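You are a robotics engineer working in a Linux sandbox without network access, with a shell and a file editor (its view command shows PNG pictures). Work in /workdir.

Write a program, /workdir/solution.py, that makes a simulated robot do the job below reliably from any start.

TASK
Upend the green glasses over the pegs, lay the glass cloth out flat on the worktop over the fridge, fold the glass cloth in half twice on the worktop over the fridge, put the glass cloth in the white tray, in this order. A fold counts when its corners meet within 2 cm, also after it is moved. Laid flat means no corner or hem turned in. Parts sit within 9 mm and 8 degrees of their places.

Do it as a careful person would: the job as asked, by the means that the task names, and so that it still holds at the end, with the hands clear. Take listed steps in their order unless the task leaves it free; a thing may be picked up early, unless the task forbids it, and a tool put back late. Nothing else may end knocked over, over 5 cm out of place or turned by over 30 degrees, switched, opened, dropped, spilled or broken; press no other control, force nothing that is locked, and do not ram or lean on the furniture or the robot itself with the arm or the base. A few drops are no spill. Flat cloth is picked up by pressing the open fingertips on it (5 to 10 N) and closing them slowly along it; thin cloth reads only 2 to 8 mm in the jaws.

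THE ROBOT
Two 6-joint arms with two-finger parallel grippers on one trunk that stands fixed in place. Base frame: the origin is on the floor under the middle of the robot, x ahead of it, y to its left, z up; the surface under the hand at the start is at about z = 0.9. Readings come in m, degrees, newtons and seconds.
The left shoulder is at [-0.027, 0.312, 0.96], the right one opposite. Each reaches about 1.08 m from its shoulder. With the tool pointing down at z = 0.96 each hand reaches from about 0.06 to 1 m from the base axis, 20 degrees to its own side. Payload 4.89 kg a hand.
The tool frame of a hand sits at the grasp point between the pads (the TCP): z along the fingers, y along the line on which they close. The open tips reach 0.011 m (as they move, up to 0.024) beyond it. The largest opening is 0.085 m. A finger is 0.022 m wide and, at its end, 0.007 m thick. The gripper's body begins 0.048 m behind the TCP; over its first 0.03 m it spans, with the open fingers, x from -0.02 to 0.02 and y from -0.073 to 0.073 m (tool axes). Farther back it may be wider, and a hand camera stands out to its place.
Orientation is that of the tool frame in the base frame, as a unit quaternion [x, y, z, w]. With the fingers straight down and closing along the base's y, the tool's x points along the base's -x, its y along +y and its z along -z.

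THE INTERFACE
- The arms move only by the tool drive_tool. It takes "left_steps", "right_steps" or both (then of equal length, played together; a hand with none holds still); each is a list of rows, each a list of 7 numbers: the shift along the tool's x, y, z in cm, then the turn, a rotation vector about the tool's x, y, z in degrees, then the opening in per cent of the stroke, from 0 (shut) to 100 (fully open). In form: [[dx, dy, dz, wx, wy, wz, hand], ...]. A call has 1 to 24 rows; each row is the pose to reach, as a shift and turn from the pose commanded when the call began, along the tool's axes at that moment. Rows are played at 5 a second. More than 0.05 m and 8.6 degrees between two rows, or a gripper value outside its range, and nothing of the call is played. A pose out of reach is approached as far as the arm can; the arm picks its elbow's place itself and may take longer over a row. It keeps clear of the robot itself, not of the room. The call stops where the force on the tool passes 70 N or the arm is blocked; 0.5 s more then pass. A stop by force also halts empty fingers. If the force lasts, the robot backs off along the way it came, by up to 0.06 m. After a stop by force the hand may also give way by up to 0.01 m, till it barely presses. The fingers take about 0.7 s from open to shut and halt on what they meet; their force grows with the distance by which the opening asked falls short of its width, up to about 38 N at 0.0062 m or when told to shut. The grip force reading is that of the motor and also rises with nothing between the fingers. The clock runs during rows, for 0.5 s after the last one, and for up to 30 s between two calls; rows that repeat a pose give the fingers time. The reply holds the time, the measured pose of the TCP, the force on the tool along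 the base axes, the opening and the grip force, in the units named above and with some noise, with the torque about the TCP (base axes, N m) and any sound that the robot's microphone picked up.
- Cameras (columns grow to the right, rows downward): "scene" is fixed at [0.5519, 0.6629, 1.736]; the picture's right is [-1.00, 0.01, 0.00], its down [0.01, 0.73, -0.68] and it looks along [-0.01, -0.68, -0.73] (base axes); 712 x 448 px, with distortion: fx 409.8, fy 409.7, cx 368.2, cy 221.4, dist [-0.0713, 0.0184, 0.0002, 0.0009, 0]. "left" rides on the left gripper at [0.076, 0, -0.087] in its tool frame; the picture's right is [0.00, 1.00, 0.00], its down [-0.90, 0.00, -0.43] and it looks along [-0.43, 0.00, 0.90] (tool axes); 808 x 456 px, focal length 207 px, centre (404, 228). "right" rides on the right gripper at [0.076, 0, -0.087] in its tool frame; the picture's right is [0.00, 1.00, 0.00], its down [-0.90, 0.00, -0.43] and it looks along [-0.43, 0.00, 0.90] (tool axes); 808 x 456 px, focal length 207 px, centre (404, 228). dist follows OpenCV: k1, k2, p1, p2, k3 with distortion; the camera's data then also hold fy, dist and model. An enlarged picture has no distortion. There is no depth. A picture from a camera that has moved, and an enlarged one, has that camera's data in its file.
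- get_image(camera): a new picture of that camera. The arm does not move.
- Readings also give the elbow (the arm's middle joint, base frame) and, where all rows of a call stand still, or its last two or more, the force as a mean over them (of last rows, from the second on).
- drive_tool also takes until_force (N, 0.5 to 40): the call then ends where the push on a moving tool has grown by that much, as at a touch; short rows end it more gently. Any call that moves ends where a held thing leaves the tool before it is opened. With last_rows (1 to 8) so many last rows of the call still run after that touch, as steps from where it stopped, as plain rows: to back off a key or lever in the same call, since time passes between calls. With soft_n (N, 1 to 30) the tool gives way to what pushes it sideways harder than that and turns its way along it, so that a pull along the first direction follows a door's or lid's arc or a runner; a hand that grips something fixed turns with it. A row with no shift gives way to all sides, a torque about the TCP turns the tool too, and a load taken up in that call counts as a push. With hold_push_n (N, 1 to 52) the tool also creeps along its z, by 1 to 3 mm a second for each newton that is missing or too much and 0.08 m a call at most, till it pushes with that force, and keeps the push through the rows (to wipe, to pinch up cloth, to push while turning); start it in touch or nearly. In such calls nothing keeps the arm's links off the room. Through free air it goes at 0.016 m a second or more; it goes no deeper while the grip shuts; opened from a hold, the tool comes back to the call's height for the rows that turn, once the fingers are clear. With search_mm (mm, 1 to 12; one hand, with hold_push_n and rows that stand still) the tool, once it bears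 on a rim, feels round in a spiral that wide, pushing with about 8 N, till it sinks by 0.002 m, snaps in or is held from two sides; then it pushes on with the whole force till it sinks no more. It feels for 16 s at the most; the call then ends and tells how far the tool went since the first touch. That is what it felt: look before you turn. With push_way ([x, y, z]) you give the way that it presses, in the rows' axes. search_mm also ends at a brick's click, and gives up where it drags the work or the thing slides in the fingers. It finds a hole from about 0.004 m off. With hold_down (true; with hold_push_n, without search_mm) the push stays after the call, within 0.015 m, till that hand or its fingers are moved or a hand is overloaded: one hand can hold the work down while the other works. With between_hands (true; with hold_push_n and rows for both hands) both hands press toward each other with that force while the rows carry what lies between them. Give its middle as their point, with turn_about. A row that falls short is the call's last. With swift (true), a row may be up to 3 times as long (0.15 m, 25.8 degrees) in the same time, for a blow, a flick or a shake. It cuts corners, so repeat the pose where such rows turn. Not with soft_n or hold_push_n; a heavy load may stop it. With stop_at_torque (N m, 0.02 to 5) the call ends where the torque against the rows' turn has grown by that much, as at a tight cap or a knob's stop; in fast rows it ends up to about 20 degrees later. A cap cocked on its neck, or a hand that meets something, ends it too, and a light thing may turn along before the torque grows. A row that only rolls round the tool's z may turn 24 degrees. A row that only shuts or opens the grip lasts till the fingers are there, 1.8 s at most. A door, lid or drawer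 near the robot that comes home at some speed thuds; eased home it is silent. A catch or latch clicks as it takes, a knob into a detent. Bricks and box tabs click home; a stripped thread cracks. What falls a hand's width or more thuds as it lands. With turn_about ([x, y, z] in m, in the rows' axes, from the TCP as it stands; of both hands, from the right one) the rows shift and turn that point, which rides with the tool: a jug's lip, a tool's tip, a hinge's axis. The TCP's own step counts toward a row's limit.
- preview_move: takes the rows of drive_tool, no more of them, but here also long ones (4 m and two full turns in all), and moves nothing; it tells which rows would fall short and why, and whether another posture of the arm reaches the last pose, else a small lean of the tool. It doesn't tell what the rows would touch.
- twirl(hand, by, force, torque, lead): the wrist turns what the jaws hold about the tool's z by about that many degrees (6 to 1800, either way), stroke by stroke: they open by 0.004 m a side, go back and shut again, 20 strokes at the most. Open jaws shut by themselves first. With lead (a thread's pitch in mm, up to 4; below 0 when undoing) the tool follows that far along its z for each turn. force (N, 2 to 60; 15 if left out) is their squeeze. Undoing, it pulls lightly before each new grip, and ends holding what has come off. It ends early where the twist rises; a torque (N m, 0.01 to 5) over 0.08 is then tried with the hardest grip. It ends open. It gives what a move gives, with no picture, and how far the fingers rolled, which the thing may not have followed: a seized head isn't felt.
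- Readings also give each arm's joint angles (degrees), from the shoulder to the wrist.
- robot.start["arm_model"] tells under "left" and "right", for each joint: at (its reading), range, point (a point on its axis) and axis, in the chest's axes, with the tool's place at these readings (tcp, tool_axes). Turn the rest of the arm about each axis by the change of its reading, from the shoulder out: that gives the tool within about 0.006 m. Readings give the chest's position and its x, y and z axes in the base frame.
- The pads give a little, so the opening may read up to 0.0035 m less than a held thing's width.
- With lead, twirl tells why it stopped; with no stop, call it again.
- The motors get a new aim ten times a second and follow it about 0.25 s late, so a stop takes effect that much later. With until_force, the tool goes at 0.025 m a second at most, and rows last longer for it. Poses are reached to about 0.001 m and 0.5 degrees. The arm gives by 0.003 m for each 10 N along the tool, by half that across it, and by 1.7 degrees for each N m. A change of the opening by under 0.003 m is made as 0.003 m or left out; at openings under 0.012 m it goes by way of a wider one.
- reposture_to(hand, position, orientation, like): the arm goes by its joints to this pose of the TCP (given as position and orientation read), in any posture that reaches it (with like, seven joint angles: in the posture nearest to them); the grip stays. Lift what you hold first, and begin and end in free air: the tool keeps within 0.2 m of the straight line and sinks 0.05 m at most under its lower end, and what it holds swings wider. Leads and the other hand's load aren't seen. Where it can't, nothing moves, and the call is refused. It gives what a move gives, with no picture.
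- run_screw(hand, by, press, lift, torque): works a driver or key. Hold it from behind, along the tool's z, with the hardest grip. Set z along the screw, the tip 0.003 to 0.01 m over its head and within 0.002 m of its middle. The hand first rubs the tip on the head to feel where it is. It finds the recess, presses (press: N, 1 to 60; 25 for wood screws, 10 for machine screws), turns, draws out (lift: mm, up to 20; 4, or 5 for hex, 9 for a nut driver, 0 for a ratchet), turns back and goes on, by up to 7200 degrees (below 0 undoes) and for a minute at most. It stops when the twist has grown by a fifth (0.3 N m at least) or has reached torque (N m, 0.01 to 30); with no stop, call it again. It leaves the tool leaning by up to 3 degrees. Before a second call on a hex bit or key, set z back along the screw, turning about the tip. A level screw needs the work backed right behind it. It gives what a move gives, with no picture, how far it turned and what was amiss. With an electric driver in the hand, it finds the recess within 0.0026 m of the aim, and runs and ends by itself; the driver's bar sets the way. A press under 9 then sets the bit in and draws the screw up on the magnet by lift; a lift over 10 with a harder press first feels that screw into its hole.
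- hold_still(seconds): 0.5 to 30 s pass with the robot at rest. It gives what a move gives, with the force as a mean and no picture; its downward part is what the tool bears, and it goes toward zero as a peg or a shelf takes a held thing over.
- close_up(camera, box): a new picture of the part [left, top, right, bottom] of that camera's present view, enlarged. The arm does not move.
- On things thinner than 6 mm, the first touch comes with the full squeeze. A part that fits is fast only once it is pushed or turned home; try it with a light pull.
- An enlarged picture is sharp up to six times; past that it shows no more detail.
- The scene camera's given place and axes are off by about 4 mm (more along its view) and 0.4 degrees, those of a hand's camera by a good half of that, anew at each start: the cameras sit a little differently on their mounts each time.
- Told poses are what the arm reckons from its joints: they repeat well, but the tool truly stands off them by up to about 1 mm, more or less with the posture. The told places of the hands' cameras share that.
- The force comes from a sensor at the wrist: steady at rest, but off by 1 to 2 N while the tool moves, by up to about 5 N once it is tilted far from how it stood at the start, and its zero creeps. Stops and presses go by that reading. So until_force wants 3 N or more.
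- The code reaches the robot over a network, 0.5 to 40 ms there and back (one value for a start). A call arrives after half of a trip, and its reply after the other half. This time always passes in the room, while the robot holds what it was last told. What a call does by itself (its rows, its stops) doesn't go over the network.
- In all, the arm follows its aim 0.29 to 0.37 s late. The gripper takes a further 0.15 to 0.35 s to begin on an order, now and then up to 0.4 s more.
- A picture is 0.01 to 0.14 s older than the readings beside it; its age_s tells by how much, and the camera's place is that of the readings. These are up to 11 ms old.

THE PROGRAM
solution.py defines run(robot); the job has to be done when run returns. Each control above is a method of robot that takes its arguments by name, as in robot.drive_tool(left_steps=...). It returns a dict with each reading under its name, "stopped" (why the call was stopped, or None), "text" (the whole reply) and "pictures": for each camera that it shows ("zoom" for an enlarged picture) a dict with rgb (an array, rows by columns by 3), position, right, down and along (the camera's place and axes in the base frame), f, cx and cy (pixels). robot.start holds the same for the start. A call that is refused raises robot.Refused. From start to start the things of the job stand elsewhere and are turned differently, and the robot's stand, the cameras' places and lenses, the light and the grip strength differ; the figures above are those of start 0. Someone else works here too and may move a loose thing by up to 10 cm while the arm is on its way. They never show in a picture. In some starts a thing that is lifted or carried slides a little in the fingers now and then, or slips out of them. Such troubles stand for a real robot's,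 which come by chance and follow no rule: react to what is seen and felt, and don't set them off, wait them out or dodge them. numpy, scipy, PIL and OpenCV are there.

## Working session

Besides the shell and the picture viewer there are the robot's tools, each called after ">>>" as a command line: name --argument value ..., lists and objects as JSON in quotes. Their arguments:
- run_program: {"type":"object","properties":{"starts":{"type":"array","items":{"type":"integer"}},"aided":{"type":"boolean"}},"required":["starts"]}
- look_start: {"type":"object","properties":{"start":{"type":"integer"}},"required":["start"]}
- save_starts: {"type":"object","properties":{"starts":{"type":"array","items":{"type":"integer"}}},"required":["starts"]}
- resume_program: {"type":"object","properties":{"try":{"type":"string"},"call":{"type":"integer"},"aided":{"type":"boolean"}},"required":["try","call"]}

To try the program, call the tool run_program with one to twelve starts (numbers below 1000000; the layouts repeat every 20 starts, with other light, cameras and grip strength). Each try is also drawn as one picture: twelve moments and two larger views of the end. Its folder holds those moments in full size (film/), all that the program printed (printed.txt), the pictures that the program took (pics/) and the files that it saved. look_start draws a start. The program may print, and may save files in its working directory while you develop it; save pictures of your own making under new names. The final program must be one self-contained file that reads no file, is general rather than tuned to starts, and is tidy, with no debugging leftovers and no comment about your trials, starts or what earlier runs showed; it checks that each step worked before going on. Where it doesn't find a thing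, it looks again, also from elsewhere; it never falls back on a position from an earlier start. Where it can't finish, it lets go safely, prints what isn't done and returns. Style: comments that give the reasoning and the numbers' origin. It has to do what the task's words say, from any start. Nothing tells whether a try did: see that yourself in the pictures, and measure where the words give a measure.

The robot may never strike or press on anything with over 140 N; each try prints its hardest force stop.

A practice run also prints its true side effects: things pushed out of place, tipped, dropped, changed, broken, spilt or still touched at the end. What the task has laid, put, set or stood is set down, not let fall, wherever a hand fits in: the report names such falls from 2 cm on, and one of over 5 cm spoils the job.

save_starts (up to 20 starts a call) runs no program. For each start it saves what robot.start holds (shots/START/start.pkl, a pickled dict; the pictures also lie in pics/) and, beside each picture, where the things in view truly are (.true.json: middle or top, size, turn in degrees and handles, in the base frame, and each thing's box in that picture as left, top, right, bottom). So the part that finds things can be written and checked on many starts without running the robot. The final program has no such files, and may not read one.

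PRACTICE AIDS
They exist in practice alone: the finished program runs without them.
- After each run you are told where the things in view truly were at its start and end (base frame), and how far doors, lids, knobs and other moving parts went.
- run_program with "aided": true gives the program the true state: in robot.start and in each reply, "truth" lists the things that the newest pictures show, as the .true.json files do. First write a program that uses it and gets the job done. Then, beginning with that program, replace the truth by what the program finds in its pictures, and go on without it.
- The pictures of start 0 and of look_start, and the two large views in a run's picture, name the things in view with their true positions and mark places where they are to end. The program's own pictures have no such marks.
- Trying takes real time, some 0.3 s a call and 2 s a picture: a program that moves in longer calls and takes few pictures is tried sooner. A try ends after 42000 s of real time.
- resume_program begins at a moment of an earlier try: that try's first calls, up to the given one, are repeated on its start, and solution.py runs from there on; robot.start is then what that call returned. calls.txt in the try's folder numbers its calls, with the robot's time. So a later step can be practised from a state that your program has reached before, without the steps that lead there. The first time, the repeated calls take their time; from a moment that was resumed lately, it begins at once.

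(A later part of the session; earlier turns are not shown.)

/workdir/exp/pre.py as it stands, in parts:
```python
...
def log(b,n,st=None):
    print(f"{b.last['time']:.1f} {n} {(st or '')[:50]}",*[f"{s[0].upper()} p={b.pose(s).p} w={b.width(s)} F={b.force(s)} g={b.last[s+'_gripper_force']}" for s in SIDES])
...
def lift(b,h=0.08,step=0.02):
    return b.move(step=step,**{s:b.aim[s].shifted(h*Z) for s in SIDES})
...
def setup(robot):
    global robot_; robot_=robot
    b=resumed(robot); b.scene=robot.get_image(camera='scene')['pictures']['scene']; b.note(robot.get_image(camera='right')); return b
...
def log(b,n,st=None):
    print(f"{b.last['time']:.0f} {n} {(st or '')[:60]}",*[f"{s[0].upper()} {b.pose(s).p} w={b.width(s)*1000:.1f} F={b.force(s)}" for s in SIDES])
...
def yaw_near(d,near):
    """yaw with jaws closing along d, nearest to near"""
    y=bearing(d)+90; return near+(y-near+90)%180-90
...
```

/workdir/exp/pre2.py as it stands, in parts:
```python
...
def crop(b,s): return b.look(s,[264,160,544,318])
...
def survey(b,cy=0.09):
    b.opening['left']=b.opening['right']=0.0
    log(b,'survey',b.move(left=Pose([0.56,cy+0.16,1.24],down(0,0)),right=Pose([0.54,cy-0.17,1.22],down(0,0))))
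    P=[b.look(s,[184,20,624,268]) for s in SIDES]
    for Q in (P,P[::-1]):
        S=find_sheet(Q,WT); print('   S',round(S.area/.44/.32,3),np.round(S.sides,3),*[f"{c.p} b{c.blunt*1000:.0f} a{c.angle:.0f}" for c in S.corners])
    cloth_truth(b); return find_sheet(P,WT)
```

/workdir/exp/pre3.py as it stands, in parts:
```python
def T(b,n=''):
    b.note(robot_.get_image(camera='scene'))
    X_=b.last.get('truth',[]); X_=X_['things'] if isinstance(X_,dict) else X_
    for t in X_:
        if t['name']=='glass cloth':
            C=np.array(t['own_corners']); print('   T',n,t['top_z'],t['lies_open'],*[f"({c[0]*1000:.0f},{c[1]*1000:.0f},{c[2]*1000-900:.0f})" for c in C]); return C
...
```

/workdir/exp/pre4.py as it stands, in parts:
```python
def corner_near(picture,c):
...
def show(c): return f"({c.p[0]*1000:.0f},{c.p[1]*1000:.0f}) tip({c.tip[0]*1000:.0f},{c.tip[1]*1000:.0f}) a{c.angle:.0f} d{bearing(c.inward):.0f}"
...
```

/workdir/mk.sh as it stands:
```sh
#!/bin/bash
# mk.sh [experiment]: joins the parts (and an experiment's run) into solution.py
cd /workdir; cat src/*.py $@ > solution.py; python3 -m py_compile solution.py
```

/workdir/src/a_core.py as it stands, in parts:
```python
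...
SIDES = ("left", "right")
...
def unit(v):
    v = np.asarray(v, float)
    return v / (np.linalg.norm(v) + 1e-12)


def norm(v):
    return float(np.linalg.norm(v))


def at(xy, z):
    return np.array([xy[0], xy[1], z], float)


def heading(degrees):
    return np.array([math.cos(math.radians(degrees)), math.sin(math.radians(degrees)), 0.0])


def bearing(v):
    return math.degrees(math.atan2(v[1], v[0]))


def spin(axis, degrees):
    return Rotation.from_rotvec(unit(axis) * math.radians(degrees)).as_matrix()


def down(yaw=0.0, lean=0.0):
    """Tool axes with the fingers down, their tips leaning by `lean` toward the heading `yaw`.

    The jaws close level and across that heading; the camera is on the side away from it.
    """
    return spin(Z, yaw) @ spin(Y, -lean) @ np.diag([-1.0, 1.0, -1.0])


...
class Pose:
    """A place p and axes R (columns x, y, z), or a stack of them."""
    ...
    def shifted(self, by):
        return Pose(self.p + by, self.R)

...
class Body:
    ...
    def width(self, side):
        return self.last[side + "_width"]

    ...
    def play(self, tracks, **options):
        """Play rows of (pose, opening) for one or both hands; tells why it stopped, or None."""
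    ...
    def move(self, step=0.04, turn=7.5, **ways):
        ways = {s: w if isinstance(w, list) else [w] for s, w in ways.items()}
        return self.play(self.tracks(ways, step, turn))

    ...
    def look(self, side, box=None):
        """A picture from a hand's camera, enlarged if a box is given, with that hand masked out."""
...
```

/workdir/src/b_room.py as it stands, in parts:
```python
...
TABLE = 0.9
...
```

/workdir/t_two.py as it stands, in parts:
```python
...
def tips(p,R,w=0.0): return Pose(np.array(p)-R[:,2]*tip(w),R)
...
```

```bash
cd /workdir && cat exp/pre.py exp/pre2.py exp/pre3.py exp/pre4.py
```

```text
import pickle, time, os
np.set_printoptions(precision=3, suppress=True, linewidth=200)
def resumed(robot):
    if 'arm_model' not in robot.start:
        s=pickle.load(open('/workdir/shots/0/start.pkl','rb'))
        r=robot.hold_still(seconds=0.5)
        robot.start={**s,**r}
    return Body(robot)
def log(b,n,st=None):
    print(f"{b.last['time']:.1f} {n} {(st or '')[:50]}",*[f"{s[0].upper()} p={b.pose(s).p} w={b.width(s)} F={b.force(s)} g={b.last[s+'_gripper_force']}" for s in SIDES])
def cloth_truth(b):
    T=b.last.get('truth',[]); T=T['things'] if isinstance(T,dict) else T
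    for t in T:
        if t['name']=='glass cloth':
            print('   truth',{k:v for k,v in t.items() if k not in('name','box','corners')}); return np.array(t['own_corners'])
def pinch(b,side,xy,R,w=0.04,push=7,n=10,z=TABLE):
    b.opening[side]=w
    top=Pose(at(xy,z)-R[:,2]*tip(w)+0.012*Z,R)
    log(b,'above',b.move(**{side:[top.shifted(0.06*Z),top]}))
    log(b,'touch',b.play(b.tracks({side:[top.shifted(-0.022*Z)]},0.002),until_force=4))
    a=b.aim[side]
    rows=[(a,w)]*2+[(a.back(tip(w*(1-i/n))-tip(w)),w*(1-i/n)) for i in range(1,n+1)]
    log(b,'pinch',b.play({side:rows+rows[-1:]*2},hold_push_n=push))
def pinch2(b,G,w=0.036,push=7,z=TABLE,show=False):
    """G: side -> (xy,R)"""
    tops={}
    for s,(xy,R) in G.items():
        b.opening[s]=w
        tops[s]=Pose(at(xy,z)-R[:,2]*tip(w)+0.004*Z,R)
    log(b,'above',b.move(**{s:[t.shifted(0.08*Z),t.shifted(0.02*Z),t] for s,t in tops.items()}))
    ws=[w]*3+list(np.arange(w-0.004,0.012,-0.004))+[0,0]
    log(b,'pinch',b.play({s:[(t.back(tip(v)-tip(w)),v) for v in ws] for s,t in tops.items()},hold_push_n=push))
def survey(b,c=(0.53,0.09)):
    b.opening['left']=b.opening['right']=0.06
    b.move(left=Pose([0.45,0.38,1.2],down(0,0)),right=Pose([c[0]+0.04,c[1]-0.02,1.14],down(0,-12)))
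    b.look('right',[152,0,656,284]); return cloth_truth(b)
def lift(b,h=0.08,step=0.02):
    return b.move(step=step,**{s:b.aim[s].shifted(h*Z) for s in SIDES})
def pair(mid,d,half,Rl,Rr):
    return dict(left=Pose(np.array(mid)+d*half,Rl),right=Pose(np.array(mid)-d*half,Rr))
def along(b,mids,half,Rl,Rr,step=0.025,d=Y):
    P=[pair(m,d,half,Rl,Rr) for m in mids]
    return b.move(step=step,**{s:[p[s] for p in P] for s in SIDES})
def stretch(b,mid,half,Rl,Rr,d=Y,most=0.25):
    along(b,[mid],half,Rl,Rr,d=d)
    P=pair(mid,d,most,Rl,Rr)
    log(b,'stretch',b.play(b.tracks({s:[P[s]] for s in SIDES},0.003),until_force=3))
    b.note(robot_.hold_still(seconds=0.5)); log(b,'rest')
    return norm(b.pose('left').p-b.pose('right').p)/2
def survey(b,c=(0.53,0.09)):
    b.opening['left']=b.opening['right']=0.085
    b.move(left=Pose([0.45,0.38,1.2],down(0,0)),right=Pose([c[0]+0.15,c[1]-0.02,1.17],down(0,-15)))
    b.look('right',[182,10,626,260]); return cloth_truth(b)
def peek(b,p,size=0.07,cam='scene'):
    P=Picture(b.scene); c=P.pixels(p); k=size*P.K[0,0]/norm(P.p-p); k=max(k,38)
    b.look('scene',[c[0]-k*1.6,c[1]-k,c[0]+k*1.6,c[1]+k])
def setup(robot):
    global robot_; robot_=robot
    b=resumed(robot); b.scene=robot.get_image(camera='scene')['pictures']['scene']; b.note(robot.get_image(camera='right')); return b
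def survey(b,c=(0.53,0.09)):
    b.opening['left']=b.opening['right']=0.085
    b.move(left=Pose([0.45,0.4,1.2],down(0,0)),right=Pose([c[0]+0.12,c[1]-0.02,1.17],down(0,-15)))
    b.look('right',[172,0,636,262]); return cloth_truth(b)
def log(b,n,st=None):
    print(f"{b.last['time']:.0f} {n} {(st or '')[:60]}",*[f"{s[0].upper()} {b.pose(s).p} w={b.width(s)*1000:.1f} F={b.force(s)}" for s in SIDES])
def cloth_truth(b):
    T=b.last.get('truth',[]); T=T['things'] if isinstance(T,dict) else T
    for t in T:
        if t['name']=='glass cloth':
            print('   T',t['top_z'],t['lies_open'],*t['own_corners']); return np.array(t['own_corners'])
def spot(C,i,j,k,a,c):
    u,v=unit(at(C[j]-C[i],0)),unit(at(C[k]-C[i],0)); return C[i]+a*u+c*v,u,v
def tips(p,R,w=0.0):
    """pose whose lowest fingertip edge is at p"""
    s=R[2,0]
    low=-np.sign(s)*min(1,abs(s)/0.1)*0.011*R[:,0]
    return Pose(np.array(p)-R[:,2]*tip(w)-low,R)
def pinch2(b,G,w=0.036,push=7,z=TABLE):
    for s in G: b.opening[s]=w
    tops={s:tips(at(xy,z+0.004),R,w) for s,(xy,R) in G.items()}
    st=b.move(**{s:[t.shifted(0.08*Z),t.shifted(0.02*Z),t] for s,t in tops.items()})
    if st: log(b,'above',st)
    ws=[w]*3+list(np.arange(w-0.004,0.0119,-0.004))+[0,0]
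    log(b,'pinch',b.play({s:[(t.back(tip(v)-tip(w)),v) for v in ws] for s,t in tops.items()},hold_push_n=push))
def survey(b,c=(0.53,0.09)):
    b.opening['left']=b.opening['right']=0.085
    b.move(left=Pose([0.45,0.4,1.2],down(0,0)),right=Pose([c[0]+0.14,c[1]-0.02,1.2],down(0,-15)))
    b.look('right',[172,0,636,262]); return cloth_truth(b)
def diag(C,i,j,k,s=0.014):
    u,v=unit(at(C[j]-C[i],0)),unit(at(C[k]-C[i],0)); d=unit(u+v); return C[i]+s*d,d
def yaw_near(d,near):
    """yaw with jaws closing along d, nearest to near"""
    y=bearing(d)+90; return near+(y-near+90)%180-90
def arc(a,c,y0,y1,h=0.115,z=0.908,l0=0,l1=0):
    return [tips(at(a+(c-a)*(1-math.cos(t))/2,z+h*math.sin(t)),down(y0+(y1-y0)*(1-math.cos(t))/2,l0+(l1-l0)*t/np.pi)) for t in np.linspace(0,np.pi,9)[1:]]
def crop(b,s): b.look(s,[284,180,524,315])
WT=Map((0.305,0.82),(-0.26,0.40))
def arc(a,c,y0,y1,h,z,z0=0.902,ts=None):
    ts=np.linspace(0,np.pi,9)[1:] if ts is None else ts
    return [tips(at(a+(c-a)*(1-math.cos(t))/2,z0+(z-z0)*t/np.pi+h*math.sin(t)),down(y0+(y1-y0)*(1-math.cos(t))/2)) for t in ts]
def crop(b,s): return b.look(s,[264,160,544,318])
def pinch3(b,G,w=0.044,push=7,z=TABLE):
    """G: side -> (hold point xy, inward, R); the inner finger stays on the hold point"""
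    def pose(s,v):
        p,d,R=G[s]; return tips(at(p-d*v/2,z+0.004),R,v)
    for s in G: b.opening[s]=w
    st=b.move(**{s:[pose(s,w).shifted(0.08*Z),pose(s,w).shifted(0.02*Z),pose(s,w)] for s in G})
    if st: log(b,'above',st)
    ws=[w]*3+list(np.arange(w-0.004,0.0119,-0.004))+[0,0]
    log(b,'pinch',b.play({s:[(pose(s,v),v) for v in ws] for s in G},hold_push_n=push))
def survey(b,cy=0.09):
    b.opening['left']=b.opening['right']=0.0
    log(b,'survey',b.move(left=Pose([0.56,cy+0.16,1.24],down(0,0)),right=Pose([0.54,cy-0.17,1.22],down(0,0))))
    P=[b.look(s,[184,20,624,268]) for s in SIDES]
    for Q in (P,P[::-1]):
        S=find_sheet(Q,WT); print('   S',round(S.area/.44/.32,3),np.round(S.sides,3),*[f"{c.p} b{c.blunt*1000:.0f} a{c.angle:.0f}" for c in S.corners])
    cloth_truth(b); return find_sheet(P,WT)
def T(b,n=''):
    b.note(robot_.get_image(camera='scene'))
    X_=b.last.get('truth',[]); X_=X_['things'] if isinstance(X_,dict) else X_
    for t in X_:
        if t['name']=='glass cloth':
            C=np.array(t['own_corners']); print('   T',n,t['top_z'],t['lies_open'],*[f"({c[0]*1000:.0f},{c[1]*1000:.0f},{c[2]*1000-900:.0f})" for c in C]); return C
def pinned(p,d,R,w,z):
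    """pose with the inner finger's inner tip edge at p"""
    s=np.sign(R[:2,1]@d[:2]); return Pose(at(p,z)-R@[0,s*w/2,tip(w)],R)
def biased(R,d,a): return spin(np.cross(Z,at(d,0)),a)@R
def iron(b,G,D=0.07,push=6,z=0.908,bias=2.0,wmax=0.076):
    """G: side -> (corner xy, inward, R)"""
    def pose(s,v):
        p,d,R=G[s]; return pinned(p+d*D,d,biased(R,d,bias),v,z)
    for s in G: b.opening[s]=0.0
    b.move(step=0.03,**{s:[pose(s,0).shifted(0.04*Z),pose(s,0)] for s in G})
    ws=[0]*4+list(np.arange(.012,wmax+1e-4,.008))+[wmax]
    log(b,'iron',b.play({s:[(pose(s,u),v) for u,v in zip(ws[:1]+ws,ws+ws[-1:])] for s in G},hold_push_n=push))
    print('   tq',*[b.last[s+'_ft_torque'] for s in G])
    b.move(**{s:b.aim[s].shifted(0.06*Z) for s in G})
def drag(b,G,push=3,z=0.908):
    """G: side -> (from xy, to xy, R)"""
    for s in G: b.opening[s]=0.0
    b.move(step=0.03,**{s:[tips(at(p,z+.04),R),tips(at(p,z),R)] for s,(p,q,R) in G.items()})
    log(b,'drag',b.play({s:[(tips(at(p+(q-p)*t,z),R),0) for t in [0]*5+list(np.linspace(0,1,6)[1:])+[1]] for s,(p,q,R) in G.items()},hold_push_n=push))
    b.move(**{s:b.aim[s].shifted(0.05*Z) for s in G})
def pinch6(b,G,push=8,z=.906,fixed=1.0):
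    """G: side -> (hold xy, inward, R, w); fixed=1: the inner finger stays, 0: symmetric"""
    def pose(s,v):
        p,d,R,w=G[s]; return pinned(p-d*(1-fixed)*(w-v)/2,d,R,v,z)
    for s,g in G.items(): b.opening[s]=g[3]
    b.move(**{s:[pose(s,g[3]).shifted(0.08*Z),pose(s,g[3]).shifted(.02*Z),pose(s,g[3])] for s,g in G.items()})
    def rows(s):
        w=G[s][3]; ws=[w]*4+list(np.linspace(w,.012,9)[1:])+[0,0]
        return [(pose(s,u),v) for u,v in zip(ws[:1]+ws,ws+ws[-1:])]
    log(b,'pinch',b.play({s:rows(s) for s in G},hold_push_n=push))
    return all(b.width(s)>0.0008 for s in G)
def corner_near(picture,c):
    area=Map.around(c.p+0.02*c.inward,0.09)
    pale=paleness(picture,area)
    mask=cv2.morphologyEx((pale>0.55).astype(np.uint8),cv2.MORPH_OPEN,area.disc(0.002))
    o=outline_of(mask,area)
    if o is None: return c
    blind=cv2.dilate(np.isnan(pale).astype(np.uint8),area.disc(0.004))
    cells=np.round((o-area.origin)/area.cell).astype(int)
    o=o[(blind[cells[:,0],cells[:,1]]==0)&(np.linalg.norm(o-c.p,axis=1)<0.06)]
    return Corner(o,-c.inward) if len(o)>30 else c
def iron(b,G,D=0.07,push=7,z=0.908,bias=2.0,wmax=0.068):
    def pose(s,v):
        p,d,R=G[s]; return pinned(p+d*D,d,biased(R,d,bias),v,z)
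    for s in G: b.opening[s]=0.014
    b.move(step=0.03,**{s:[pose(s,.014).shifted(0.035*Z),pose(s,.014)] for s in G})
    ws=[.014]*4+list(np.arange(.02,wmax+1e-4,.006))+[wmax]
    log(b,'iron',b.play({s:[(pose(s,v),v) for v in ws] for s in G},hold_push_n=push))
    b.move(**{s:b.aim[s].shifted(0.06*Z) for s in G})
def pinch6(b,G,push=8,z=.906,fixed=1.0,bias=0):
    def pose(s,v):
        p,d,R,w=G[s]; return pinned(p-d*(1-fixed)*(w-v)/2,d,biased(R,d,-bias),v,z)
    for s,g in G.items(): b.opening[s]=g[3]
    b.move(**{s:[pose(s,g[3]).shifted(0.05*Z),pose(s,g[3]).shifted(.02*Z),pose(s,g[3])] for s,g in G.items()})
    def rows(s):
        w=G[s][3]; ws=[w]*4+list(np.linspace(w,.012,9)[1:])+[0,0]
        return [(pose(s,v),v) for v in ws]
    log(b,'pinch',b.play({s:rows(s) for s in G},hold_push_n=push))
    return all(b.width(s)>0.0008 for s in G)
def show(c): return f"({c.p[0]*1000:.0f},{c.p[1]*1000:.0f}) tip({c.tip[0]*1000:.0f},{c.tip[1]*1000:.0f}) a{c.angle:.0f} d{bearing(c.inward):.0f}"
def rollaxes(az,lean,cam=-1):
    z=heading(az)*math.sin(math.radians(lean))-Z*math.cos(math.radians(lean))
    y=unit(np.cross(z,cam*X)); return np.array([np.cross(y,z),y,z]).T
```

```bash
cd /workdir && cat src/c_sight.py && cat exp/e15.py && cat exp/e11.py
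```

```text
class Map:
    """A level patch of the room as a raster: rows run along x, columns along y."""

    def __init__(self, xs, ys, cell=0.001):
        self.origin, self.cell = np.array([xs[0], ys[0]], float), cell
        self.xy = np.stack(np.meshgrid(np.arange(*xs, cell), np.arange(*ys, cell), indexing="ij"), -1)

    @classmethod
    def around(cls, xy, half, cell=0.001):
        return cls((xy[0] - half, xy[0] + half), (xy[1] - half, xy[1] + half), cell)

    def places(self, cells):
        return self.origin + self.cell * np.asarray(cells, float)

    def disc(self, radius):
        size = 2 * round(radius / self.cell) + 1
        return cv2.getStructuringElement(cv2.MORPH_ELLIPSE, (size, size))


def tones(picture, blur=0.8):
    """Brightness, yellowness and redness as logarithms, so that shadows leave the last two alone."""
    red, green, blue = np.log(cv2.GaussianBlur(picture.rgb.astype(np.float32), (0, 0), blur) + 4).transpose(2, 0, 1)
    return green, green - blue, red - green


def paleness(picture, area, z=TABLE + 0.002):
    """0 on the wood and about 1 on the cloth and the tray, which are 0.25 less yellow under any light."""
    yellow = tones(picture)[1]
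    bare = picture.sample(yellow, Map((FRONT_EDGE + 0.02, 0.8), (-0.38, 0.38), 0.005).xy, TABLE)
    wood = np.nanpercentile(bare, 80) if np.isfinite(bare).any() else np.nan
    return (wood - picture.sample(yellow, area.xy, z)) / 0.25


def outline_of(mask, area):
    """The outline of a mask's largest patch, anticlockwise from above, in metres."""
    contours = cv2.findContours(mask.astype(np.uint8), cv2.RETR_EXTERNAL, cv2.CHAIN_APPROX_NONE)[0]
    if not contours:
        return None
    points = area.places(max(contours, key=cv2.contourArea)[:, 0, ::-1])
    return points if cv2.contourArea(points.astype(np.float32), True) > 0 else points[::-1]


def line_through(points):
    along_x, along_y, x, y = cv2.fitLine(points.astype(np.float32), cv2.DIST_L1, 0, 1e-4, 1e-3).ravel()
    return np.array([x, y], float), np.array([along_x, along_y], float)


class Corner:
    """A corner of an outline: where its two edges meet if drawn on, and how far the outline stays short of that."""

    def __init__(self, outline, outward):
        self.tip = outline[np.argmax(outline @ outward[:2])]
        self.p, self.inward, self.blunt, self.angle = self.tip, -outward[:2], 0.0, 90.0
        off = outline - self.tip
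        far, hand = np.linalg.norm(off, axis=1), off @ [-outward[1], outward[0]]
        edges = [outline[(far > 0.02) & (far < 0.075) & (s * hand > 0)] for s in (1, -1)]
        if min(map(len, edges)) < 15:
            self.blunt = np.inf
            return
        (a, u), (b, v) = map(line_through, edges)
        u, v = u * np.sign(u @ (a - self.tip)), v * np.sign(v @ (b - self.tip))
        self.angle = math.degrees(math.acos(np.clip(u @ v, -1, 1)))
        if not 55 < self.angle < 130:
            self.blunt = np.inf
            return
        self.p, self.inward = a + u * np.linalg.solve(np.c_[u, -v], b - a)[0], unit(u + v)
        self.blunt = float((self.tip - self.p) @ self.inward)


class Sheet:
    """The cloth as it lies: its outline, its area and the corners at the four ends of its diagonals."""

    def __init__(self, outline):
        self.outline = outline
        self.area = cv2.contourArea(outline.astype(np.float32))
        self.middle, _, angle = cv2.minAreaRect(outline.astype(np.float32))
        self.yaw = (angle + 45) % 90 - 45
        # Anticlockwise: near left, near right, far right, far left.
        self.corners = [Corner(outline, heading(self.yaw + 135 + 90 * i)) for i in range(4)]
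        self.sides = [norm(self.corners[(i + 1) % 4].p - self.corners[i].p) for i in range(4)]


def find_sheet(pictures, area):
    """The cloth's outline in the first picture; the others rule out the lamp's glare, which moves with the camera."""
    pale = [paleness(picture, area) for picture in pictures]
    possible = np.ones(area.xy.shape[:2], bool)
    for view in pale[1:]:
        possible &= cv2.dilate((~(view < 0.55)).astype(np.uint8), area.disc(0.004)) > 0
    first = pale[0]
    for view in pale[1:]:
        first = np.where(np.isnan(first), view, first)
    mask = cv2.morphologyEx(((first > 0.55) & possible).astype(np.uint8), cv2.MORPH_OPEN, area.disc(0.002))
    outline = outline_of(mask, area)
    return None if outline is None or len(outline) < 100 else Sheet(outline)


def red_lines(picture, middle, across, reach, band=0.012, z=TABLE + 0.002):
    """Where the cloth's red lines cut the stretch from -reach to reach along `across`, from `middle`."""
    steps = np.arange(-reach, reach, 0.0005)
    along = np.array([-across[1], across[0]])
    xy = middle[:2] + steps[:, None, None] * across[:2] + np.linspace(-band, band, 25)[None, :, None] * along
    red = np.nan_to_num(picture.sample(tones(picture)[2], xy, z), nan=0.0).mean(1)
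    # The lines are 4 mm wide and 0.15 redder than the ground between them.
    ridge = ndimage.gaussian_filter1d(red, 3) - ndimage.median_filter(red, 41, mode="nearest")
    return steps[(ridge > 0.04) & (ridge == ndimage.maximum_filter1d(ridge, 41))]
def tipof(b,s,c,most=.03):
    n=corner_near(b.look(s),c); print(s,'look',show(c),'->',show(n))
    if norm(n.tip-c.p)<most: c.p=n.tip-.002*c.inward
def fold(b,S,moves,near,hold=0.032,w=0.044,r=0.034,z=0.910,bias=0,single=False,zi=.908,zp=.906,inset=.014):
    src={s:S.corners[i] for s,(i,j) in moves.items()}; dst={s:S.corners[j] for s,(i,j) in moves.items()}
    def frame(E,other):
        e=unit(E['left'].p-E['right'].p); n=np.array([-e[1],e[0]]); n*=np.sign(n@(other['left'].p-E['left'].p))
        return n,dict(left=-e,right=e)
    n,side=frame(src,dst); R={s:down(yaw_near(n,near[s])) for s in SIDES}
    b.opening['left']=b.opening['right']=w
    log(b,'hover',b.move(**{s:[Pose(at(src[s].p+.03*src[s].inward,1.12),R[s]),Pose(at(src[s].p+.02*src[s].inward,1.02),R[s])] for s in moves}))
    for s in moves: tipof(b,s,src[s])
    G={s:(src[s].p+hold*n+inset*side[s],n,R[s],w) for s in SIDES}
    ok=pinch6(b,G,bias=bias,z=zp); T(b,'pinched')
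    crop(b,'right'); crop(b,'left')
    if not ok: return False
    span0=norm(G['left'][0]-G['right'][0])
    def ends():
        n1,side1=frame(dst,src); P={s:dst[s].p+r*n1+inset*side1[s] for s in SIDES}
        over=max(0,norm(P['left']-P['right'])-span0)
        return {s:(P[s]+side1[s]*over*((s=='right') if single else .5),n1,down(yaw_near(n1,near[s]))) for s in SIDES}
    def way(s,t,h=None):
        a,(c,_,R1)=G[s][0],ends()[s]; span=norm(c-a)
        return tips(at(a+t*(c-a),z+(max(0,span*min(t,1-t)-.008) if h is None else h)),Pose(0*Z,R[s]).toward(Pose(0*Z,R1),t).R)
    log(b,'fold',b.move(step=0.02,**{s:[way(s,.06,.015),way(s,.25),way(s,.5),way(s,.8)] for s in moves})); T(b,'3/4')
    for s in moves: tipof(b,s,dst[s])
    log(b,'fold',b.move(step=0.012,**{s:[way(s,.97,.008)] for s in moves})); T(b,'near')
    for s in moves: tipof(b,s,dst[s],.02)
    log(b,'fold',b.move(step=0.012,**{s:[way(s,1)] for s in moves})); T(b,'deposit')
    I={s:(p-r*d,d,R1) for s,(p,d,R1) in ends().items()}
    b.jaws(left=0.014,right=0.014)
    b.move(step=.01,**{k:[b.aim[k].shifted(-at(I[k][1],0)*.026+.004*Z),b.aim[k].shifted(-at(I[k][1],0)*.034+.04*Z)] for k in moves})
    crop(b,'right'); crop(b,'left'); T(b,'released')
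    iron(b,I,z=zi,bias=3,D=.062); crop(b,'right'); crop(b,'left')
    T(b,'ironed'); lift(b,0.1,0.04); return I
def run(robot):
    b=setup(robot)
    S=survey(b)
    b.move(right=Pose([0.44,-0.1,1.15],down()))
    b.move(left=Pose([0.68,0.1,1.15],down()))
    if not fold(b,S,dict(left=(2,3),right=(1,0)),dict(left=0,right=0)): return
    b.move(right=Pose([0.44,-0.1,1.2],down()))
    S=survey(b,0.12)
    if not fold(b,S,dict(left=(3,0),right=(2,1)),dict(left=-90,right=90),hold=0.036,r=0.038,w=0.05,z=0.914,bias=2.2,single=True,zi=.914,zp=.908,inset=.018): return
    S=survey(b,0.12)
def T(b):
    b.note(robot_.get_image(camera='scene')); return cloth_truth(b)
def jawpose(p,d,R,v,z): return tips(at(p-d*v/2,z),R,v)
def pinch5(b,G,push=8):
    """G: side -> (hold xy, inward, R, w)"""
    for s,g in G.items(): b.opening[s]=g[3]
    b.move(**{s:[jawpose(p,d,R,w,1.0),jawpose(p,d,R,w,.93),jawpose(p,d,R,w,.906)] for s,(p,d,R,w) in G.items()})
    log(b,'pinch',b.play({s:[(jawpose(p,d,R,v,.906),v) for v in [w]*3+list(np.linspace(w,.012,9)[1:])+[0,0]] for s,(p,d,R,w) in G.items()},hold_push_n=push))
def unpinch(b,G,z,push=7):
    log(b,'unpinch',b.play({s:[(jawpose(p,d,R,v,z),v) for v in [0]*4+list(np.linspace(.012,w+.002,9))] for s,(p,d,R,w) in G.items()},hold_push_n=push))
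def fold(b,S,idx,near,own,L,hem,cy,holds,ws,z):
    G={}
    for s,i in idx.items():
        c=S.corners[i]; G[s]=(c.p+holds[s]*c.inward,c.inward,down(yaw_near(c.inward,near[s])),ws[s])
    b.move(**{k:Pose(at(g[0],1.12),g[2]) for k,g in G.items()})
    pinch5(b,G); T(b)
    for k in SIDES: crop(b,k)
    pl,pr=G['left'][0],G['right'][0]; mid=(pl+pr)/2; half=norm(pl-pr)/2; a0=bearing(pl-pr)
    H=L-np.mean(list(holds.values()))*.707
    def put(p,a,h=None):
        h=h or half
        return {s:tips(p+k*h*heading(a),spin(Z,a-a0)@G[s][2]) for s,k in (('left',1),('right',-1))}
    def go(L_,step=0.03):
        return b.move(step=step,**{s:[w[s] for w in L_] for s in SIDES})
    log(b,'up',go([put(at(mid,.95),a0),put(at((.53,cy+.03),TABLE+H*.7),a0),put(at((.5,cy),TABLE+H+.03),(a0+90)/2),put(at((hem-.02,cy),TABLE+H+.03),90)]))
    T(b)
    turn=0.58*L
    log(b,'lower',go([put(at((hem,cy),TABLE+H),90),put(at((hem+turn,cy),TABLE+H-turn+.02),90)],0.025)); T(b)
    go([put(at((hem+.09,cy),TABLE+.09),90)],0.025)
    for k in SIDES: b.look(k)
    C=T(b); e=unit((C[own['left']]-C[own['right']])[:2]) if own['right'] is not None else Y[:2]; a=bearing(e); E={}
    for s in SIDES:
        d=(spin(Z,a-a0)@at(G[s][1],0))[:2]
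        c=C[own[s]][:2] if own[s] is not None else find_sheet([b.look(s)],Map((.31,hem+.04),(cy-.2,cy))).corners[1].tip
        E[s]=(c+holds[s]*d,d,spin(Z,a-a0)@G[s][2],ws[s]); print(s,'aim',c)
    log(b,'down',b.move(step=0.015,**{s:[jawpose(p,d,R,0,.93).shifted(.012*X),jawpose(p,d,R,0,z)] for s,(p,d,R,w) in E.items()})); T(b)
    for k in SIDES: crop(b,k)
    unpinch(b,E,z); T(b)
    lift(b,0.04,0.04)
    for k in SIDES: crop(b,k)
    lift(b,0.1,0.04)
def run(robot):
    b=setup(robot)
    S=survey(b)
    b.move(right=Pose([0.44,0,1.15],down()))
    b.move(left=Pose([0.68,0.2,1.15],down()))
    fold(b,S,dict(left=3,right=0),dict(left=-45,right=45),dict(left=2,right=1),.44,.39,.05,dict(left=.06,right=.06),dict(left=.044,right=.044),.909)
    S=survey(b,0.05)
```

```bash
cd /workdir && cat t_pair.py && cat tools.py && cat mont.py && cat src/b_room.py && cat exp/e3.py && cat exp/e13.py | tail -40
```

```text
from tools import *
import itertools
s=pickle.load(open('shots/0/start.pkl','rb'))
class R_: start=s
b=Body(R_)
def ik(side,pose):
    arm=b.arms[side]; q=b.joints(side)
    mid=Pose([.5,.2 if side=='left' else -.2,1.15],down())
    ok,q,_=arm.trace([stack([mid]),stack([Pose(mid.p,pose.R)]),stack([pose])],q,0.04,steps=8)
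    return ok[0],arm.balls(q,0.04)
def gap(A,B):
    return (np.linalg.norm(A[0][0][:,None]-B[0][0][None],axis=-1)-A[1][:,None]-B[1][None]).min()
for sep in (.18,.29):
  for y in (.3,.2,.1,0,-.1,-.2):
    for z in (.925,1.2):
      out=[]
      for far in SIDES:
        near=SIDES[far=='left']; best=[]
        for yf,yn,lf,ln in itertools.product((0,170,-170),(0,170,-170),(0,20),(0,20)):
            # lean: tips toward the other hand
            Rf=down(yf,-lf if yf==0 else lf); Rn=down(yn,ln if yn==0 else -ln)
            of,Bf=ik(far,Pose([.38+sep,y,z],Rf)); on,Bn=ik(near,Pose([.38,y,z],Rn))
            if of and on: best.append((round(gap(Bf,Bn),3),yf,yn,lf,ln))
        plain=[c for c in best if c[1:]==(0,0,0,0)]
        out.append((far,plain and plain[0][0],max(best) if best else None))
      print(sep,y,z,out)
import json,glob,pickle,sys,cv2,numpy as np
ns={}
for f in sorted(glob.glob('/workdir/src/*.py')): exec(compile(open(f).read(),f,'exec'),ns)
globals().update({k:v for k,v in ns.items() if not k.startswith('__')})
def load(f):
    f=f.replace('.png','').replace('.json','')
    d=json.load(open(f+'.json')); d['rgb']=cv2.imread(f+'.png')[:,:,::-1]
    return Picture(d)
def draw(im,pic,pts,col=(0,255,255),k=1,closed=True):
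    px=(pic.pixels(pts)+0.5)*k-0.5
    cv2.polylines(im,[np.round(px*16).astype(np.int32)],closed,col,1,cv2.LINE_AA,4)
def ring(c,r,n=40):
    a=np.linspace(0,2*np.pi,n,endpoint=False); return np.array(c)+r*np.c_[np.cos(a),np.sin(a),0*a]
def big(pic,k=2):
    return cv2.resize(pic.rgb[:,:,::-1],None,fx=k,fy=k,interpolation=cv2.INTER_CUBIC)
def truth(s):
    T={}
    for c in ['scene','right','left']:
        for t in json.load(open(f'/workdir/shots/{s%20}/pics/000_{c}.true.json'))['things']:
            T[t['name']+str(t.get('centre',''))]=t
    T=list(T.values())
    return dict(glasses=np.array([t['centre'] for t in T if 'juice' in t['name']]),board=[t for t in T if t['name']=='peg board'][0],tray=[t for t in T if t['name']=='white tray'][0])
def plan(pic,x0,x1,y0,y1,k=2000,z=0.901):
    """rectified top view: image right=+y, down=+x"""
    yy,xx=np.meshgrid(np.arange(y0,y1,1/k),np.arange(x0,x1,1/k))
    m=pic.pixels(np.stack([xx,yy,0*xx+z],-1)).astype(np.float32)
    return cv2.remap(pic.rgb[:,:,::-1],m[...,0],m[...,1],cv2.INTER_CUBIC)
def pics(run,kind=''):
    return [f for f in sorted(glob.glob(f'/workdir/runs/{run:03d}_*/pics/*{kind}*.png'),key=lambda f:int(f.split('/')[-1].split('_')[0]))]
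import sys,cv2,numpy as np
# mont.py out cols scale files...
out,cols,scale=sys.argv[1],int(sys.argv[2]),float(sys.argv[3])
ims=[]
for f in sys.argv[4:]:
    im=cv2.imread(f)
    im=cv2.resize(im,None,fx=scale,fy=scale,interpolation=cv2.INTER_AREA if scale<1 else cv2.INTER_CUBIC)
    cv2.putText(im,f.split('/')[-1][:-4],(4,14),0,0.45,(0,255,255),1); ims.append(im)
h=max(i.shape[0] for i in ims); w=max(i.shape[1] for i in ims)
ims=[cv2.copyMakeBorder(i,0,h-i.shape[0],0,w-i.shape[1],0) for i in ims]
while len(ims)%cols: ims.append(ims[0]*0)
cv2.imwrite(out,np.vstack([np.hstack(ims[i:i+cols]) for i in range(0,len(ims),cols)]))
# The fixed kitchen, measured in the hand cameras' pictures.
TABLE = 0.9
FRONT_EDGE, BACK_WALL, SIDE_WALL = 0.30, 1.08, -0.60

# The things' sizes, measured the same way.
GLASS_RADIUS, GLASS_HEIGHT = 0.024, 0.14
BOARD_LENGTH, BOARD_WIDTH, BOARD_TOP = 0.36, 0.08, TABLE + 0.016
PEG_PITCH, PEG_FOOT, PEG_HEAD, PEG_TOP = 0.07, 0.016, 0.007, TABLE + 0.095
PEG_STEPS = PEG_PITCH * np.arange(-2, 3)

# 17 mm below a glass's end the pads lie on it in full and the links above them still clear it.
GRIP_DEPTH = 0.017
# At this height a held glass clears the glasses on the pegs by 2 cm.
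CARRY = BOARD_TOP + 2 * GLASS_HEIGHT - GRIP_DEPTH + 0.02
HUB = np.array([0.55, -0.15, CARRY])
TAKE_OPENING, LEAVE_OPENING = 0.074, 0.06


def wall_gap(balls):
    """For each way, the least gap between its balls and the two walls."""
    middles, radii = balls
    return (np.minimum(middles[..., 1] - SIDE_WALL, BACK_WALL - middles[..., 0]) - radii).min(-1)


def post_gap(balls, xy, top, radius=GLASS_RADIUS):
    """For each way, the least gap between its balls and an upright cylinder on the worktop."""
    middles, radii = balls
    aside = np.maximum(np.linalg.norm(middles[..., :2] - xy[:2], axis=-1) - radius, 0)
    return (np.hypot(aside, np.maximum(middles[..., 2] - top, 0)) - radii).min(-1)


class Approaches:
    """All the ways in which the right hand can come down on the top end of an upright glass."""

    def __init__(self, arm, hub_joints, xy, top, opening, leans=(0, 15, 25, 35, 43, 50)):
        self.angles = np.array([(yaw, lean) for lean in leans for yaw in range(-150, 151, 10)], float)
        hubs = stack([Pose(HUB, down(0, lean)) for _, lean in self.angles])
        over = stack([Pose(at(xy, CARRY), down(*angles)) for angles in self.angles])
        on = over.shifted((top - GRIP_DEPTH - CARRY) * Z)
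        sound, q, swept = arm.trace([hubs, over, on], hub_joints, opening, steps=3)
        self.balls = arm.balls(q, opening)
        self.room = np.where(sound, wall_gap(swept), -1.0)
        self.gaps = {}

    def best(self, posts):
        """(merit, gap, yaw, lean) of the best way among the posts (x, y, top)."""
        for post in posts:
            if post not in self.gaps:
                self.gaps[post] = post_gap(self.balls, np.array(post), post[2])
        gap = np.min([self.room] + [self.gaps[post] for post in posts], axis=0)
        # A gap of 3 cm is ample; among ample ways the least twisted one wins.
        merit = -np.exp(-np.clip(gap, -0.1, 0.03) / 0.008) - np.abs(self.angles) @ [2e-4, 4e-4]
        i = int(np.argmax(merit))
        return merit[i], gap[i], *self.angles[i]


def plan_order(takes, puts, standing, pegs, others):
    """Which glass to take next and which peg to put it on, so that all later steps keep room too.

    takes and puts hold the Approaches for the posts in standing and pegs; others are there throughout.
    """
    @functools.cache
    def search(glasses, free):
        if not glasses or not free:
            return 0.0, None
        filled = [pegs[j] for j in range(len(pegs)) if j not in free] + others
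        options = []
        for i in glasses:
            posts = [standing[k] for k in glasses - {i}] + filled
            take = takes[i].best(posts)[0]
            options += [(take + puts[j].best(posts)[0] + search(glasses - {i}, free - {j})[0], (i, j)) for j in free]
        return max(options)

    return search(frozenset(range(len(standing))), frozenset(range(len(pegs))))[1]


def run(robot):
    b=setup(robot); C=cloth_truth(b)
    b.move(right=Pose([0.65,-0.1,1.1],down()),left=Pose([0.62,0.3,1.1],down()))
    pl,dl=diag(C,3,2,0); pr,dr=diag(C,2,3,1)
    pinch2(b,dict(left=(pl,down(yaw_near(dl,0))),right=(pr,down(yaw_near(dr,0)))),w=0.044)
    Rl,Rr=down(-45),down(45)
    log(b,'up',along(b,[(0.6,0.1,1.05),(0.5,0.09,1.27)],0.19,Rl,Rr,step=0.03))
    half=stretch(b,(0.5,0.09,1.27),0.19,Rl,Rr)-0.003
    b.look('right'); cloth_truth(b)
    log(b,'lay',along(b,[(0.34,0.09,1.27),(0.63,0.09,0.98),(0.70,0.09,0.931)],half,Rl,Rr))
    crop(b,'right'); cloth_truth(b)
    b.jaws(left=0.03,right=0.03); crop(b,'right'); cloth_truth(b)
    b.move(step=0.01,left=b.aim['left'].shifted([0.025,0.025,-0.003]),right=b.aim['right'].shifted([0.025,-0.025,-0.003])); lift(b)
    C=survey(b)
    pl,dl=diag(C,0,1,3); pr,dr=diag(C,1,0,2); yl,yr=yaw_near(dl,0),yaw_near(dr,0)
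    b.move(right=Pose([0.42,-0.1,1.1],down(yr)),left=Pose([0.42,0.3,1.1],down(yl)))
    pinch2(b,dict(left=(pl,down(yl)),right=(pr,down(yr))),w=0.044)
    b.look('right'); cloth_truth(b)
    tl,el=diag(C,3,2,0); tr,er=diag(C,2,3,1)
    print(yl,yr)
    # left turns so that its outer finger comes to trail; right turns the other way round
    log(b,'fold',b.move(step=0.02,left=arc(pl,tl,yl,yl+90),right=arc(pr,tr,yr,yr+90)))
    crop(b,'right'); crop(b,'left'); cloth_truth(b)
    b.jaws(left=0.03,right=0.03); crop(b,'right'); crop(b,'left'); cloth_truth(b)
    b.move(step=0.01,left=b.aim['left'].shifted([0.025,0.025,-0.002]),right=b.aim['right'].shifted([0.025,-0.025,-0.002])); lift(b)
    C=survey(b)
    else:
        iron(b,I,z=zi); crop(b,'right'); crop(b,'left')
    T(b,'ironed'); lift(b,0.1,0.04); return I
def carry(b,S,tray,w=0.05,hold=.036):
    G={s:(S.corners[i].p+hold*S.corners[i].inward,S.corners[i].inward,down(yaw_near(S.corners[i].inward,y)),w) for s,i,y in (('left',3,-90),('right',2,90))}
    b.move(**{s:Pose(at(g[0],1.1),g[2]) for s,g in G.items()})
    ok=pinch6(b,G,bias=4,z=.912,push=9); T(b,'pinched')
    crop(b,'left'); crop(b,'right')
    if not ok: return
    P={s:g[0] for s,g in G.items()}; e=unit(P['left']-P['right']); R={s:g[2] for s,g in G.items()}
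    half=norm(P['left']-P['right'])/2; mid=(P['left']+P['right'])/2
    log(b,'up',along(b,[at(mid-[.1,0],1.13)],half,R['left'],R['right'],step=0.03,d=at(e,0))); T(b,'hanging')
    tx,ty=tray; mid=mid-[.1,0]
    ways={s:[] for s in SIDES}
    def add(p,ang,Rl,Rr):
        ways['left'].append(tips(p+half*heading(ang),Rl)); ways['right'].append(tips(p-half*heading(ang),Rr))
    for t in (.33,.67,1):
        add(at(mid+t*(np.array([tx,-.15])-mid),1.11),90+90*t,Pose(0*Z,R['left']).toward(Pose(0*Z,rollaxes(-80,30)),t).R,Pose(0*Z,R['right']).toward(Pose(0*Z,rollaxes(-130,30,1)),t).R)
    add(at((tx,ty-.082),1.11),180,rollaxes(-80,55),rollaxes(-125,55,1))
    log(b,'over',b.move(step=0.03,**ways)); T(b,'over')
    ways={s:[] for s in SIDES}
    add(at((tx,ty-.082),1.05),180,rollaxes(-80,55),rollaxes(-125,55,1))
    add(at((tx,ty+.012),.95),180,rollaxes(-85,35),rollaxes(-130,42,1))
    add(at((tx,ty+.05),.920),180,rollaxes(-85,28),rollaxes(-130,35,1))
    log(b,'lay',b.move(step=0.02,**ways)); T(b,'laid')
    b.jaws(left=0.024,right=0.024)
    log(b,'off',b.move(step=0.02,**{s:b.aim[s].back(0.1) for s in SIDES}))
    log(b,'off',b.move(left=[b.aim['left'].shifted([0,.2,.1]),Pose([.45,.1,1.2],down())]))
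    b.move(right=[Pose([.55,-.3,1.2],down(90)),Pose([.5,-.4,1.2],down())]); b.look('right',[204,20,604,245]); T(b,'end')
def run(robot):
    b=setup(robot)
    S=survey(b)
    b.move(right=Pose([0.44,-0.1,1.15],down()))
    b.move(left=Pose([0.68,0.1,1.15],down()))
    if not fold(b,S,dict(left=(2,3),right=(1,0)),dict(left=0,right=0)): return
    b.move(right=Pose([0.44,-0.1,1.2],down()))
    S=survey(b,0.15)
    if not fold(b,S,dict(left=(0,3),right=(1,2)),dict(left=-90,right=90),hold=0.038,r=0.040,w=0.05,z=0.914,bias=2.2,single=True,zi=.914,zp=.908): return
    S=survey(b,0.15)
    carry(b,S,(.454,-.483))
```

```bash
cd /workdir && cat > exp/e16.py <<'EOF'
def tipof(b,s,c,most=.03):
    n=corner_near(b.look(s),c); print(s,'look',show(c),'->',show(n))
    if norm(n.tip-c.p)<most: c.p=n.tip-.002*c.inward
def rfold(b,S,idx,own,L,turn,u,goal,lean,hold=.058,w=.044,K=.03,z=.908,zp=.906,inset=.016):
    src={s:S.corners[i] for s,i in idx.items()}
    e=unit(src['left'].p-src['right'].p); n=np.array([-e[1],e[0]]); n*=np.sign(n@(np.array(S.middle)-src['left'].p))
    side=dict(left=-e,right=e)
    R={s:down(yaw_near(n,0),lean[s]) for s in SIDES}
    b.opening['left']=b.opening['right']=w
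    log(b,'hover',b.move(**{s:[tips(at(src[s].p+.03*src[s].inward,1.1),R[s]),tips(at(src[s].p+.02*src[s].inward,1.0),R[s])] for s in SIDES}))
    for s in SIDES: tipof(b,s,src[s])
    G={s:(src[s].p+hold*n+inset*side[s],n,R[s],w) for s in SIDES}
    def pose(s,v):
        p=G[s][0]-n*w/2; return tips(at(p,zp),R[s],v)
    b.move(**{s:[pose(s,w).shifted(.02*Z),pose(s,w)] for s in SIDES})
    ws=[w]*4+list(np.linspace(w,.012,9)[1:])+[0,0]
    log(b,'pinch',b.play({s:[(pose(s,v),v) for v in ws] for s in SIDES},hold_push_n=8)); T(b,'pinched')
    crop(b,'right'); crop(b,'left')
    if min(b.width(s) for s in SIDES)<.0008: return False
    pl,pr=G['left'][0],G['right'][0]; mid=(pl+pr)/2-n*w/2; half=norm(pl-pr)/2; a0=bearing(pl-pr); H=L-hold
    a1=a0+((bearing(u)-bearing(-n)+180)%360-180); print('turn',a1-a0)
    def put(p,h,a=a1): return {s:tips(at(p,TABLE+h)+k*half*heading(a),spin(Z,a-a0)@R[s]) for s,k in (('left',1),('right',-1))}
    def go(L_,step=0.03): return b.move(step=step,**{s:[w_[s] for w_ in L_] for s in SIDES})
    u=np.array(u,float); goal=np.array(goal,float)
    c=(np.array(S.middle)+mid)/2
    log(b,'up',go([put(mid,.04,a0),put(c,H*.5,a0),put((c+goal-.06*u)/2,H*.7,(a0+a1)/2),put(goal-.04*u,H*.9),put(goal+.03*u,H+.02)])); T(b,'hang')
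    log(b,'lower',go([put(goal+.01*u,H-.005),put(goal-(L/2+.035)*u,H-L/2-.005)],0.025)); C=T(b,'laid')
    for s in SIDES: b.look(s)
    def ends(C):
        E={s:C[own[s]][:2] if own[s] is not None else None for s in SIDES}
        if E['left'] is None:
            return {'right':E['right']-hold*u+inset*heading(a1)[:2],'left':E['right']-hold*u+(inset+2*half)*heading(a1)[:2]},a1,u
        a=bearing(E['left']-E['right']); m=(E['left']+E['right'])/2; u1=(spin(Z,a-a1)@at(u,0))[:2]
        print('span',norm(E['left']-E['right']),2*half+2*inset,'a',a)
        return {s:m-hold*u1+k*half*heading(a)[:2] for s,k in (('left',1),('right',-1))},a,u1
    def ret(back,h):
        E,a,u1=ends(C); return {s:tips(at(E[s]-back*u1,TABLE+h),spin(Z,a-a0)@R[s]) for s in SIDES}
    top=L/2-hold-K/2
    log(b,'return',go([ret(top,top+K),ret(.04,.04+K)],.02)); C=T(b,'near')
    for s in SIDES: b.look(s)
    log(b,'down',go([ret(.003,K),ret(0,z-TABLE)],.012)); T(b,'down')
    crop(b,'right'); crop(b,'left')
    E,a,u1=ends(C)
    def opened(s,v): return tips(at(E[s]+u1*v/2,z),spin(Z,a-a0)@R[s],v)
    ws=[0]*4+list(np.linspace(.012,w+.006,10))
    log(b,'unpinch',b.play({s:[(opened(s,v),v) for v in ws] for s in SIDES},hold_push_n=7)); T(b,'unpinched')
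    lift(b,0.04,0.04); crop(b,'right'); crop(b,'left'); T(b,'released')
    lift(b,0.1,0.04); return True
def run(robot):
    b=setup(robot)
    S=survey(b)
    b.move(right=Pose([0.44,-0.1,1.15],down()))
    b.move(left=Pose([0.68,0.1,1.15],down()))
    if not rfold(b,S,dict(left=2,right=1),dict(left=2,right=3),.44,90,(1,0),(.60,-.04),dict(left=0,right=0)): return
    S=survey(b,-0.04)
EOF
python3 - <<'EOF'
import re
t=open('/workdir/runs/025_start0/printed.txt').read()
print(t[:1500])
EOF
```

```text
363 survey  L [0.561 0.25  1.239] w=0.0 F=[ 0.2  1.  -1.1] R [ 0.54  -0.081  1.219] w=0.0 F=[ 0.2  0.5 -0.2]
   S 0.955 [0.431 0.312 0.438 0.311] [0.415 0.321] b2 a87 [ 0.411 -0.109] b3 a98 [ 0.722 -0.128] b0 a86 [0.726 0.309] b9 a89
   S 0.947 [0.433 0.308 0.432 0.314] [0.413 0.322] b3 a82 [ 0.415 -0.111] b2 a99 [ 0.723 -0.127] b-1 a90 [0.726 0.305] b7 a89
   T 0.91 0.99 [0.415, 0.318, 0.901] [0.42, -0.112, 0.901] [0.725, -0.12, 0.907] [0.723, 0.305, 0.901]
369 hover the left hand fell short L [ 0.704 -0.093  1.12 ] w=44.5 F=[ 0.4  1.3 -1.2] R [ 0.433 -0.09   1.119] w=44.5 F=[0.1 0.4 0.4]
left look (722,-128) tip(725,-126) a86 d131 -> (723,-124) tip(724,-120) a90 d131
right look (411,-109) tip(418,-113) a98 d43 -> (419,-107) tip(422,-115) a109 d43
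375 pinch  L [ 0.713 -0.089  0.925] w=2.7 F=[-0.2 -2.1  8.9] R [ 0.438 -0.084  0.926] w=2.7 F=[ 0.1 -1.6  7.1]
   T pinched 0.929 0.94 (415,314,1) (424,-93,0) (718,-89,29) (721,303,1)
381 fold  L [0.709 0.204 0.996] w=2.0 F=[-0.4  1.2 -0.5] R [0.432 0.213 0.998] w=2.7 F=[0.5 0.1 0.4]
   T 3/4 1.001 0.53 (416,321,1) (423,207,63) (715,203,101) (721,298,1)
left look (726,309) tip(719,304) a89 d-132 -> (724,304) tip(717,302) a93 d-133
right look (415,321) tip(414,318) a87 d-47 -> (420,318) tip(419,317) a91 d-50
383 fold  L [0.704 0.261 0.939] w=2.0 F=[ 0.4  0.8 -0.3] R [0.429 0.273 0.939] w=2.7 F=[0.5 0.  0.6]
   T near 0.944 0.52 (417,337,1) (419,267,5) (709,260,44) (721,295,1)
left look (718,304) tip(719,304) a89 d-132 -> (718,299) t
```

```bash
cd /workdir && sed -i 's/\.03\*src\[s\]\.inward,1\.1)/.03*src[s].inward,1.04)/' exp/e16.py && ./mk.sh exp/pre.py exp/pre2.py exp/pre3.py exp/pre4.py exp/e16.py
```

```text
(no output)
```

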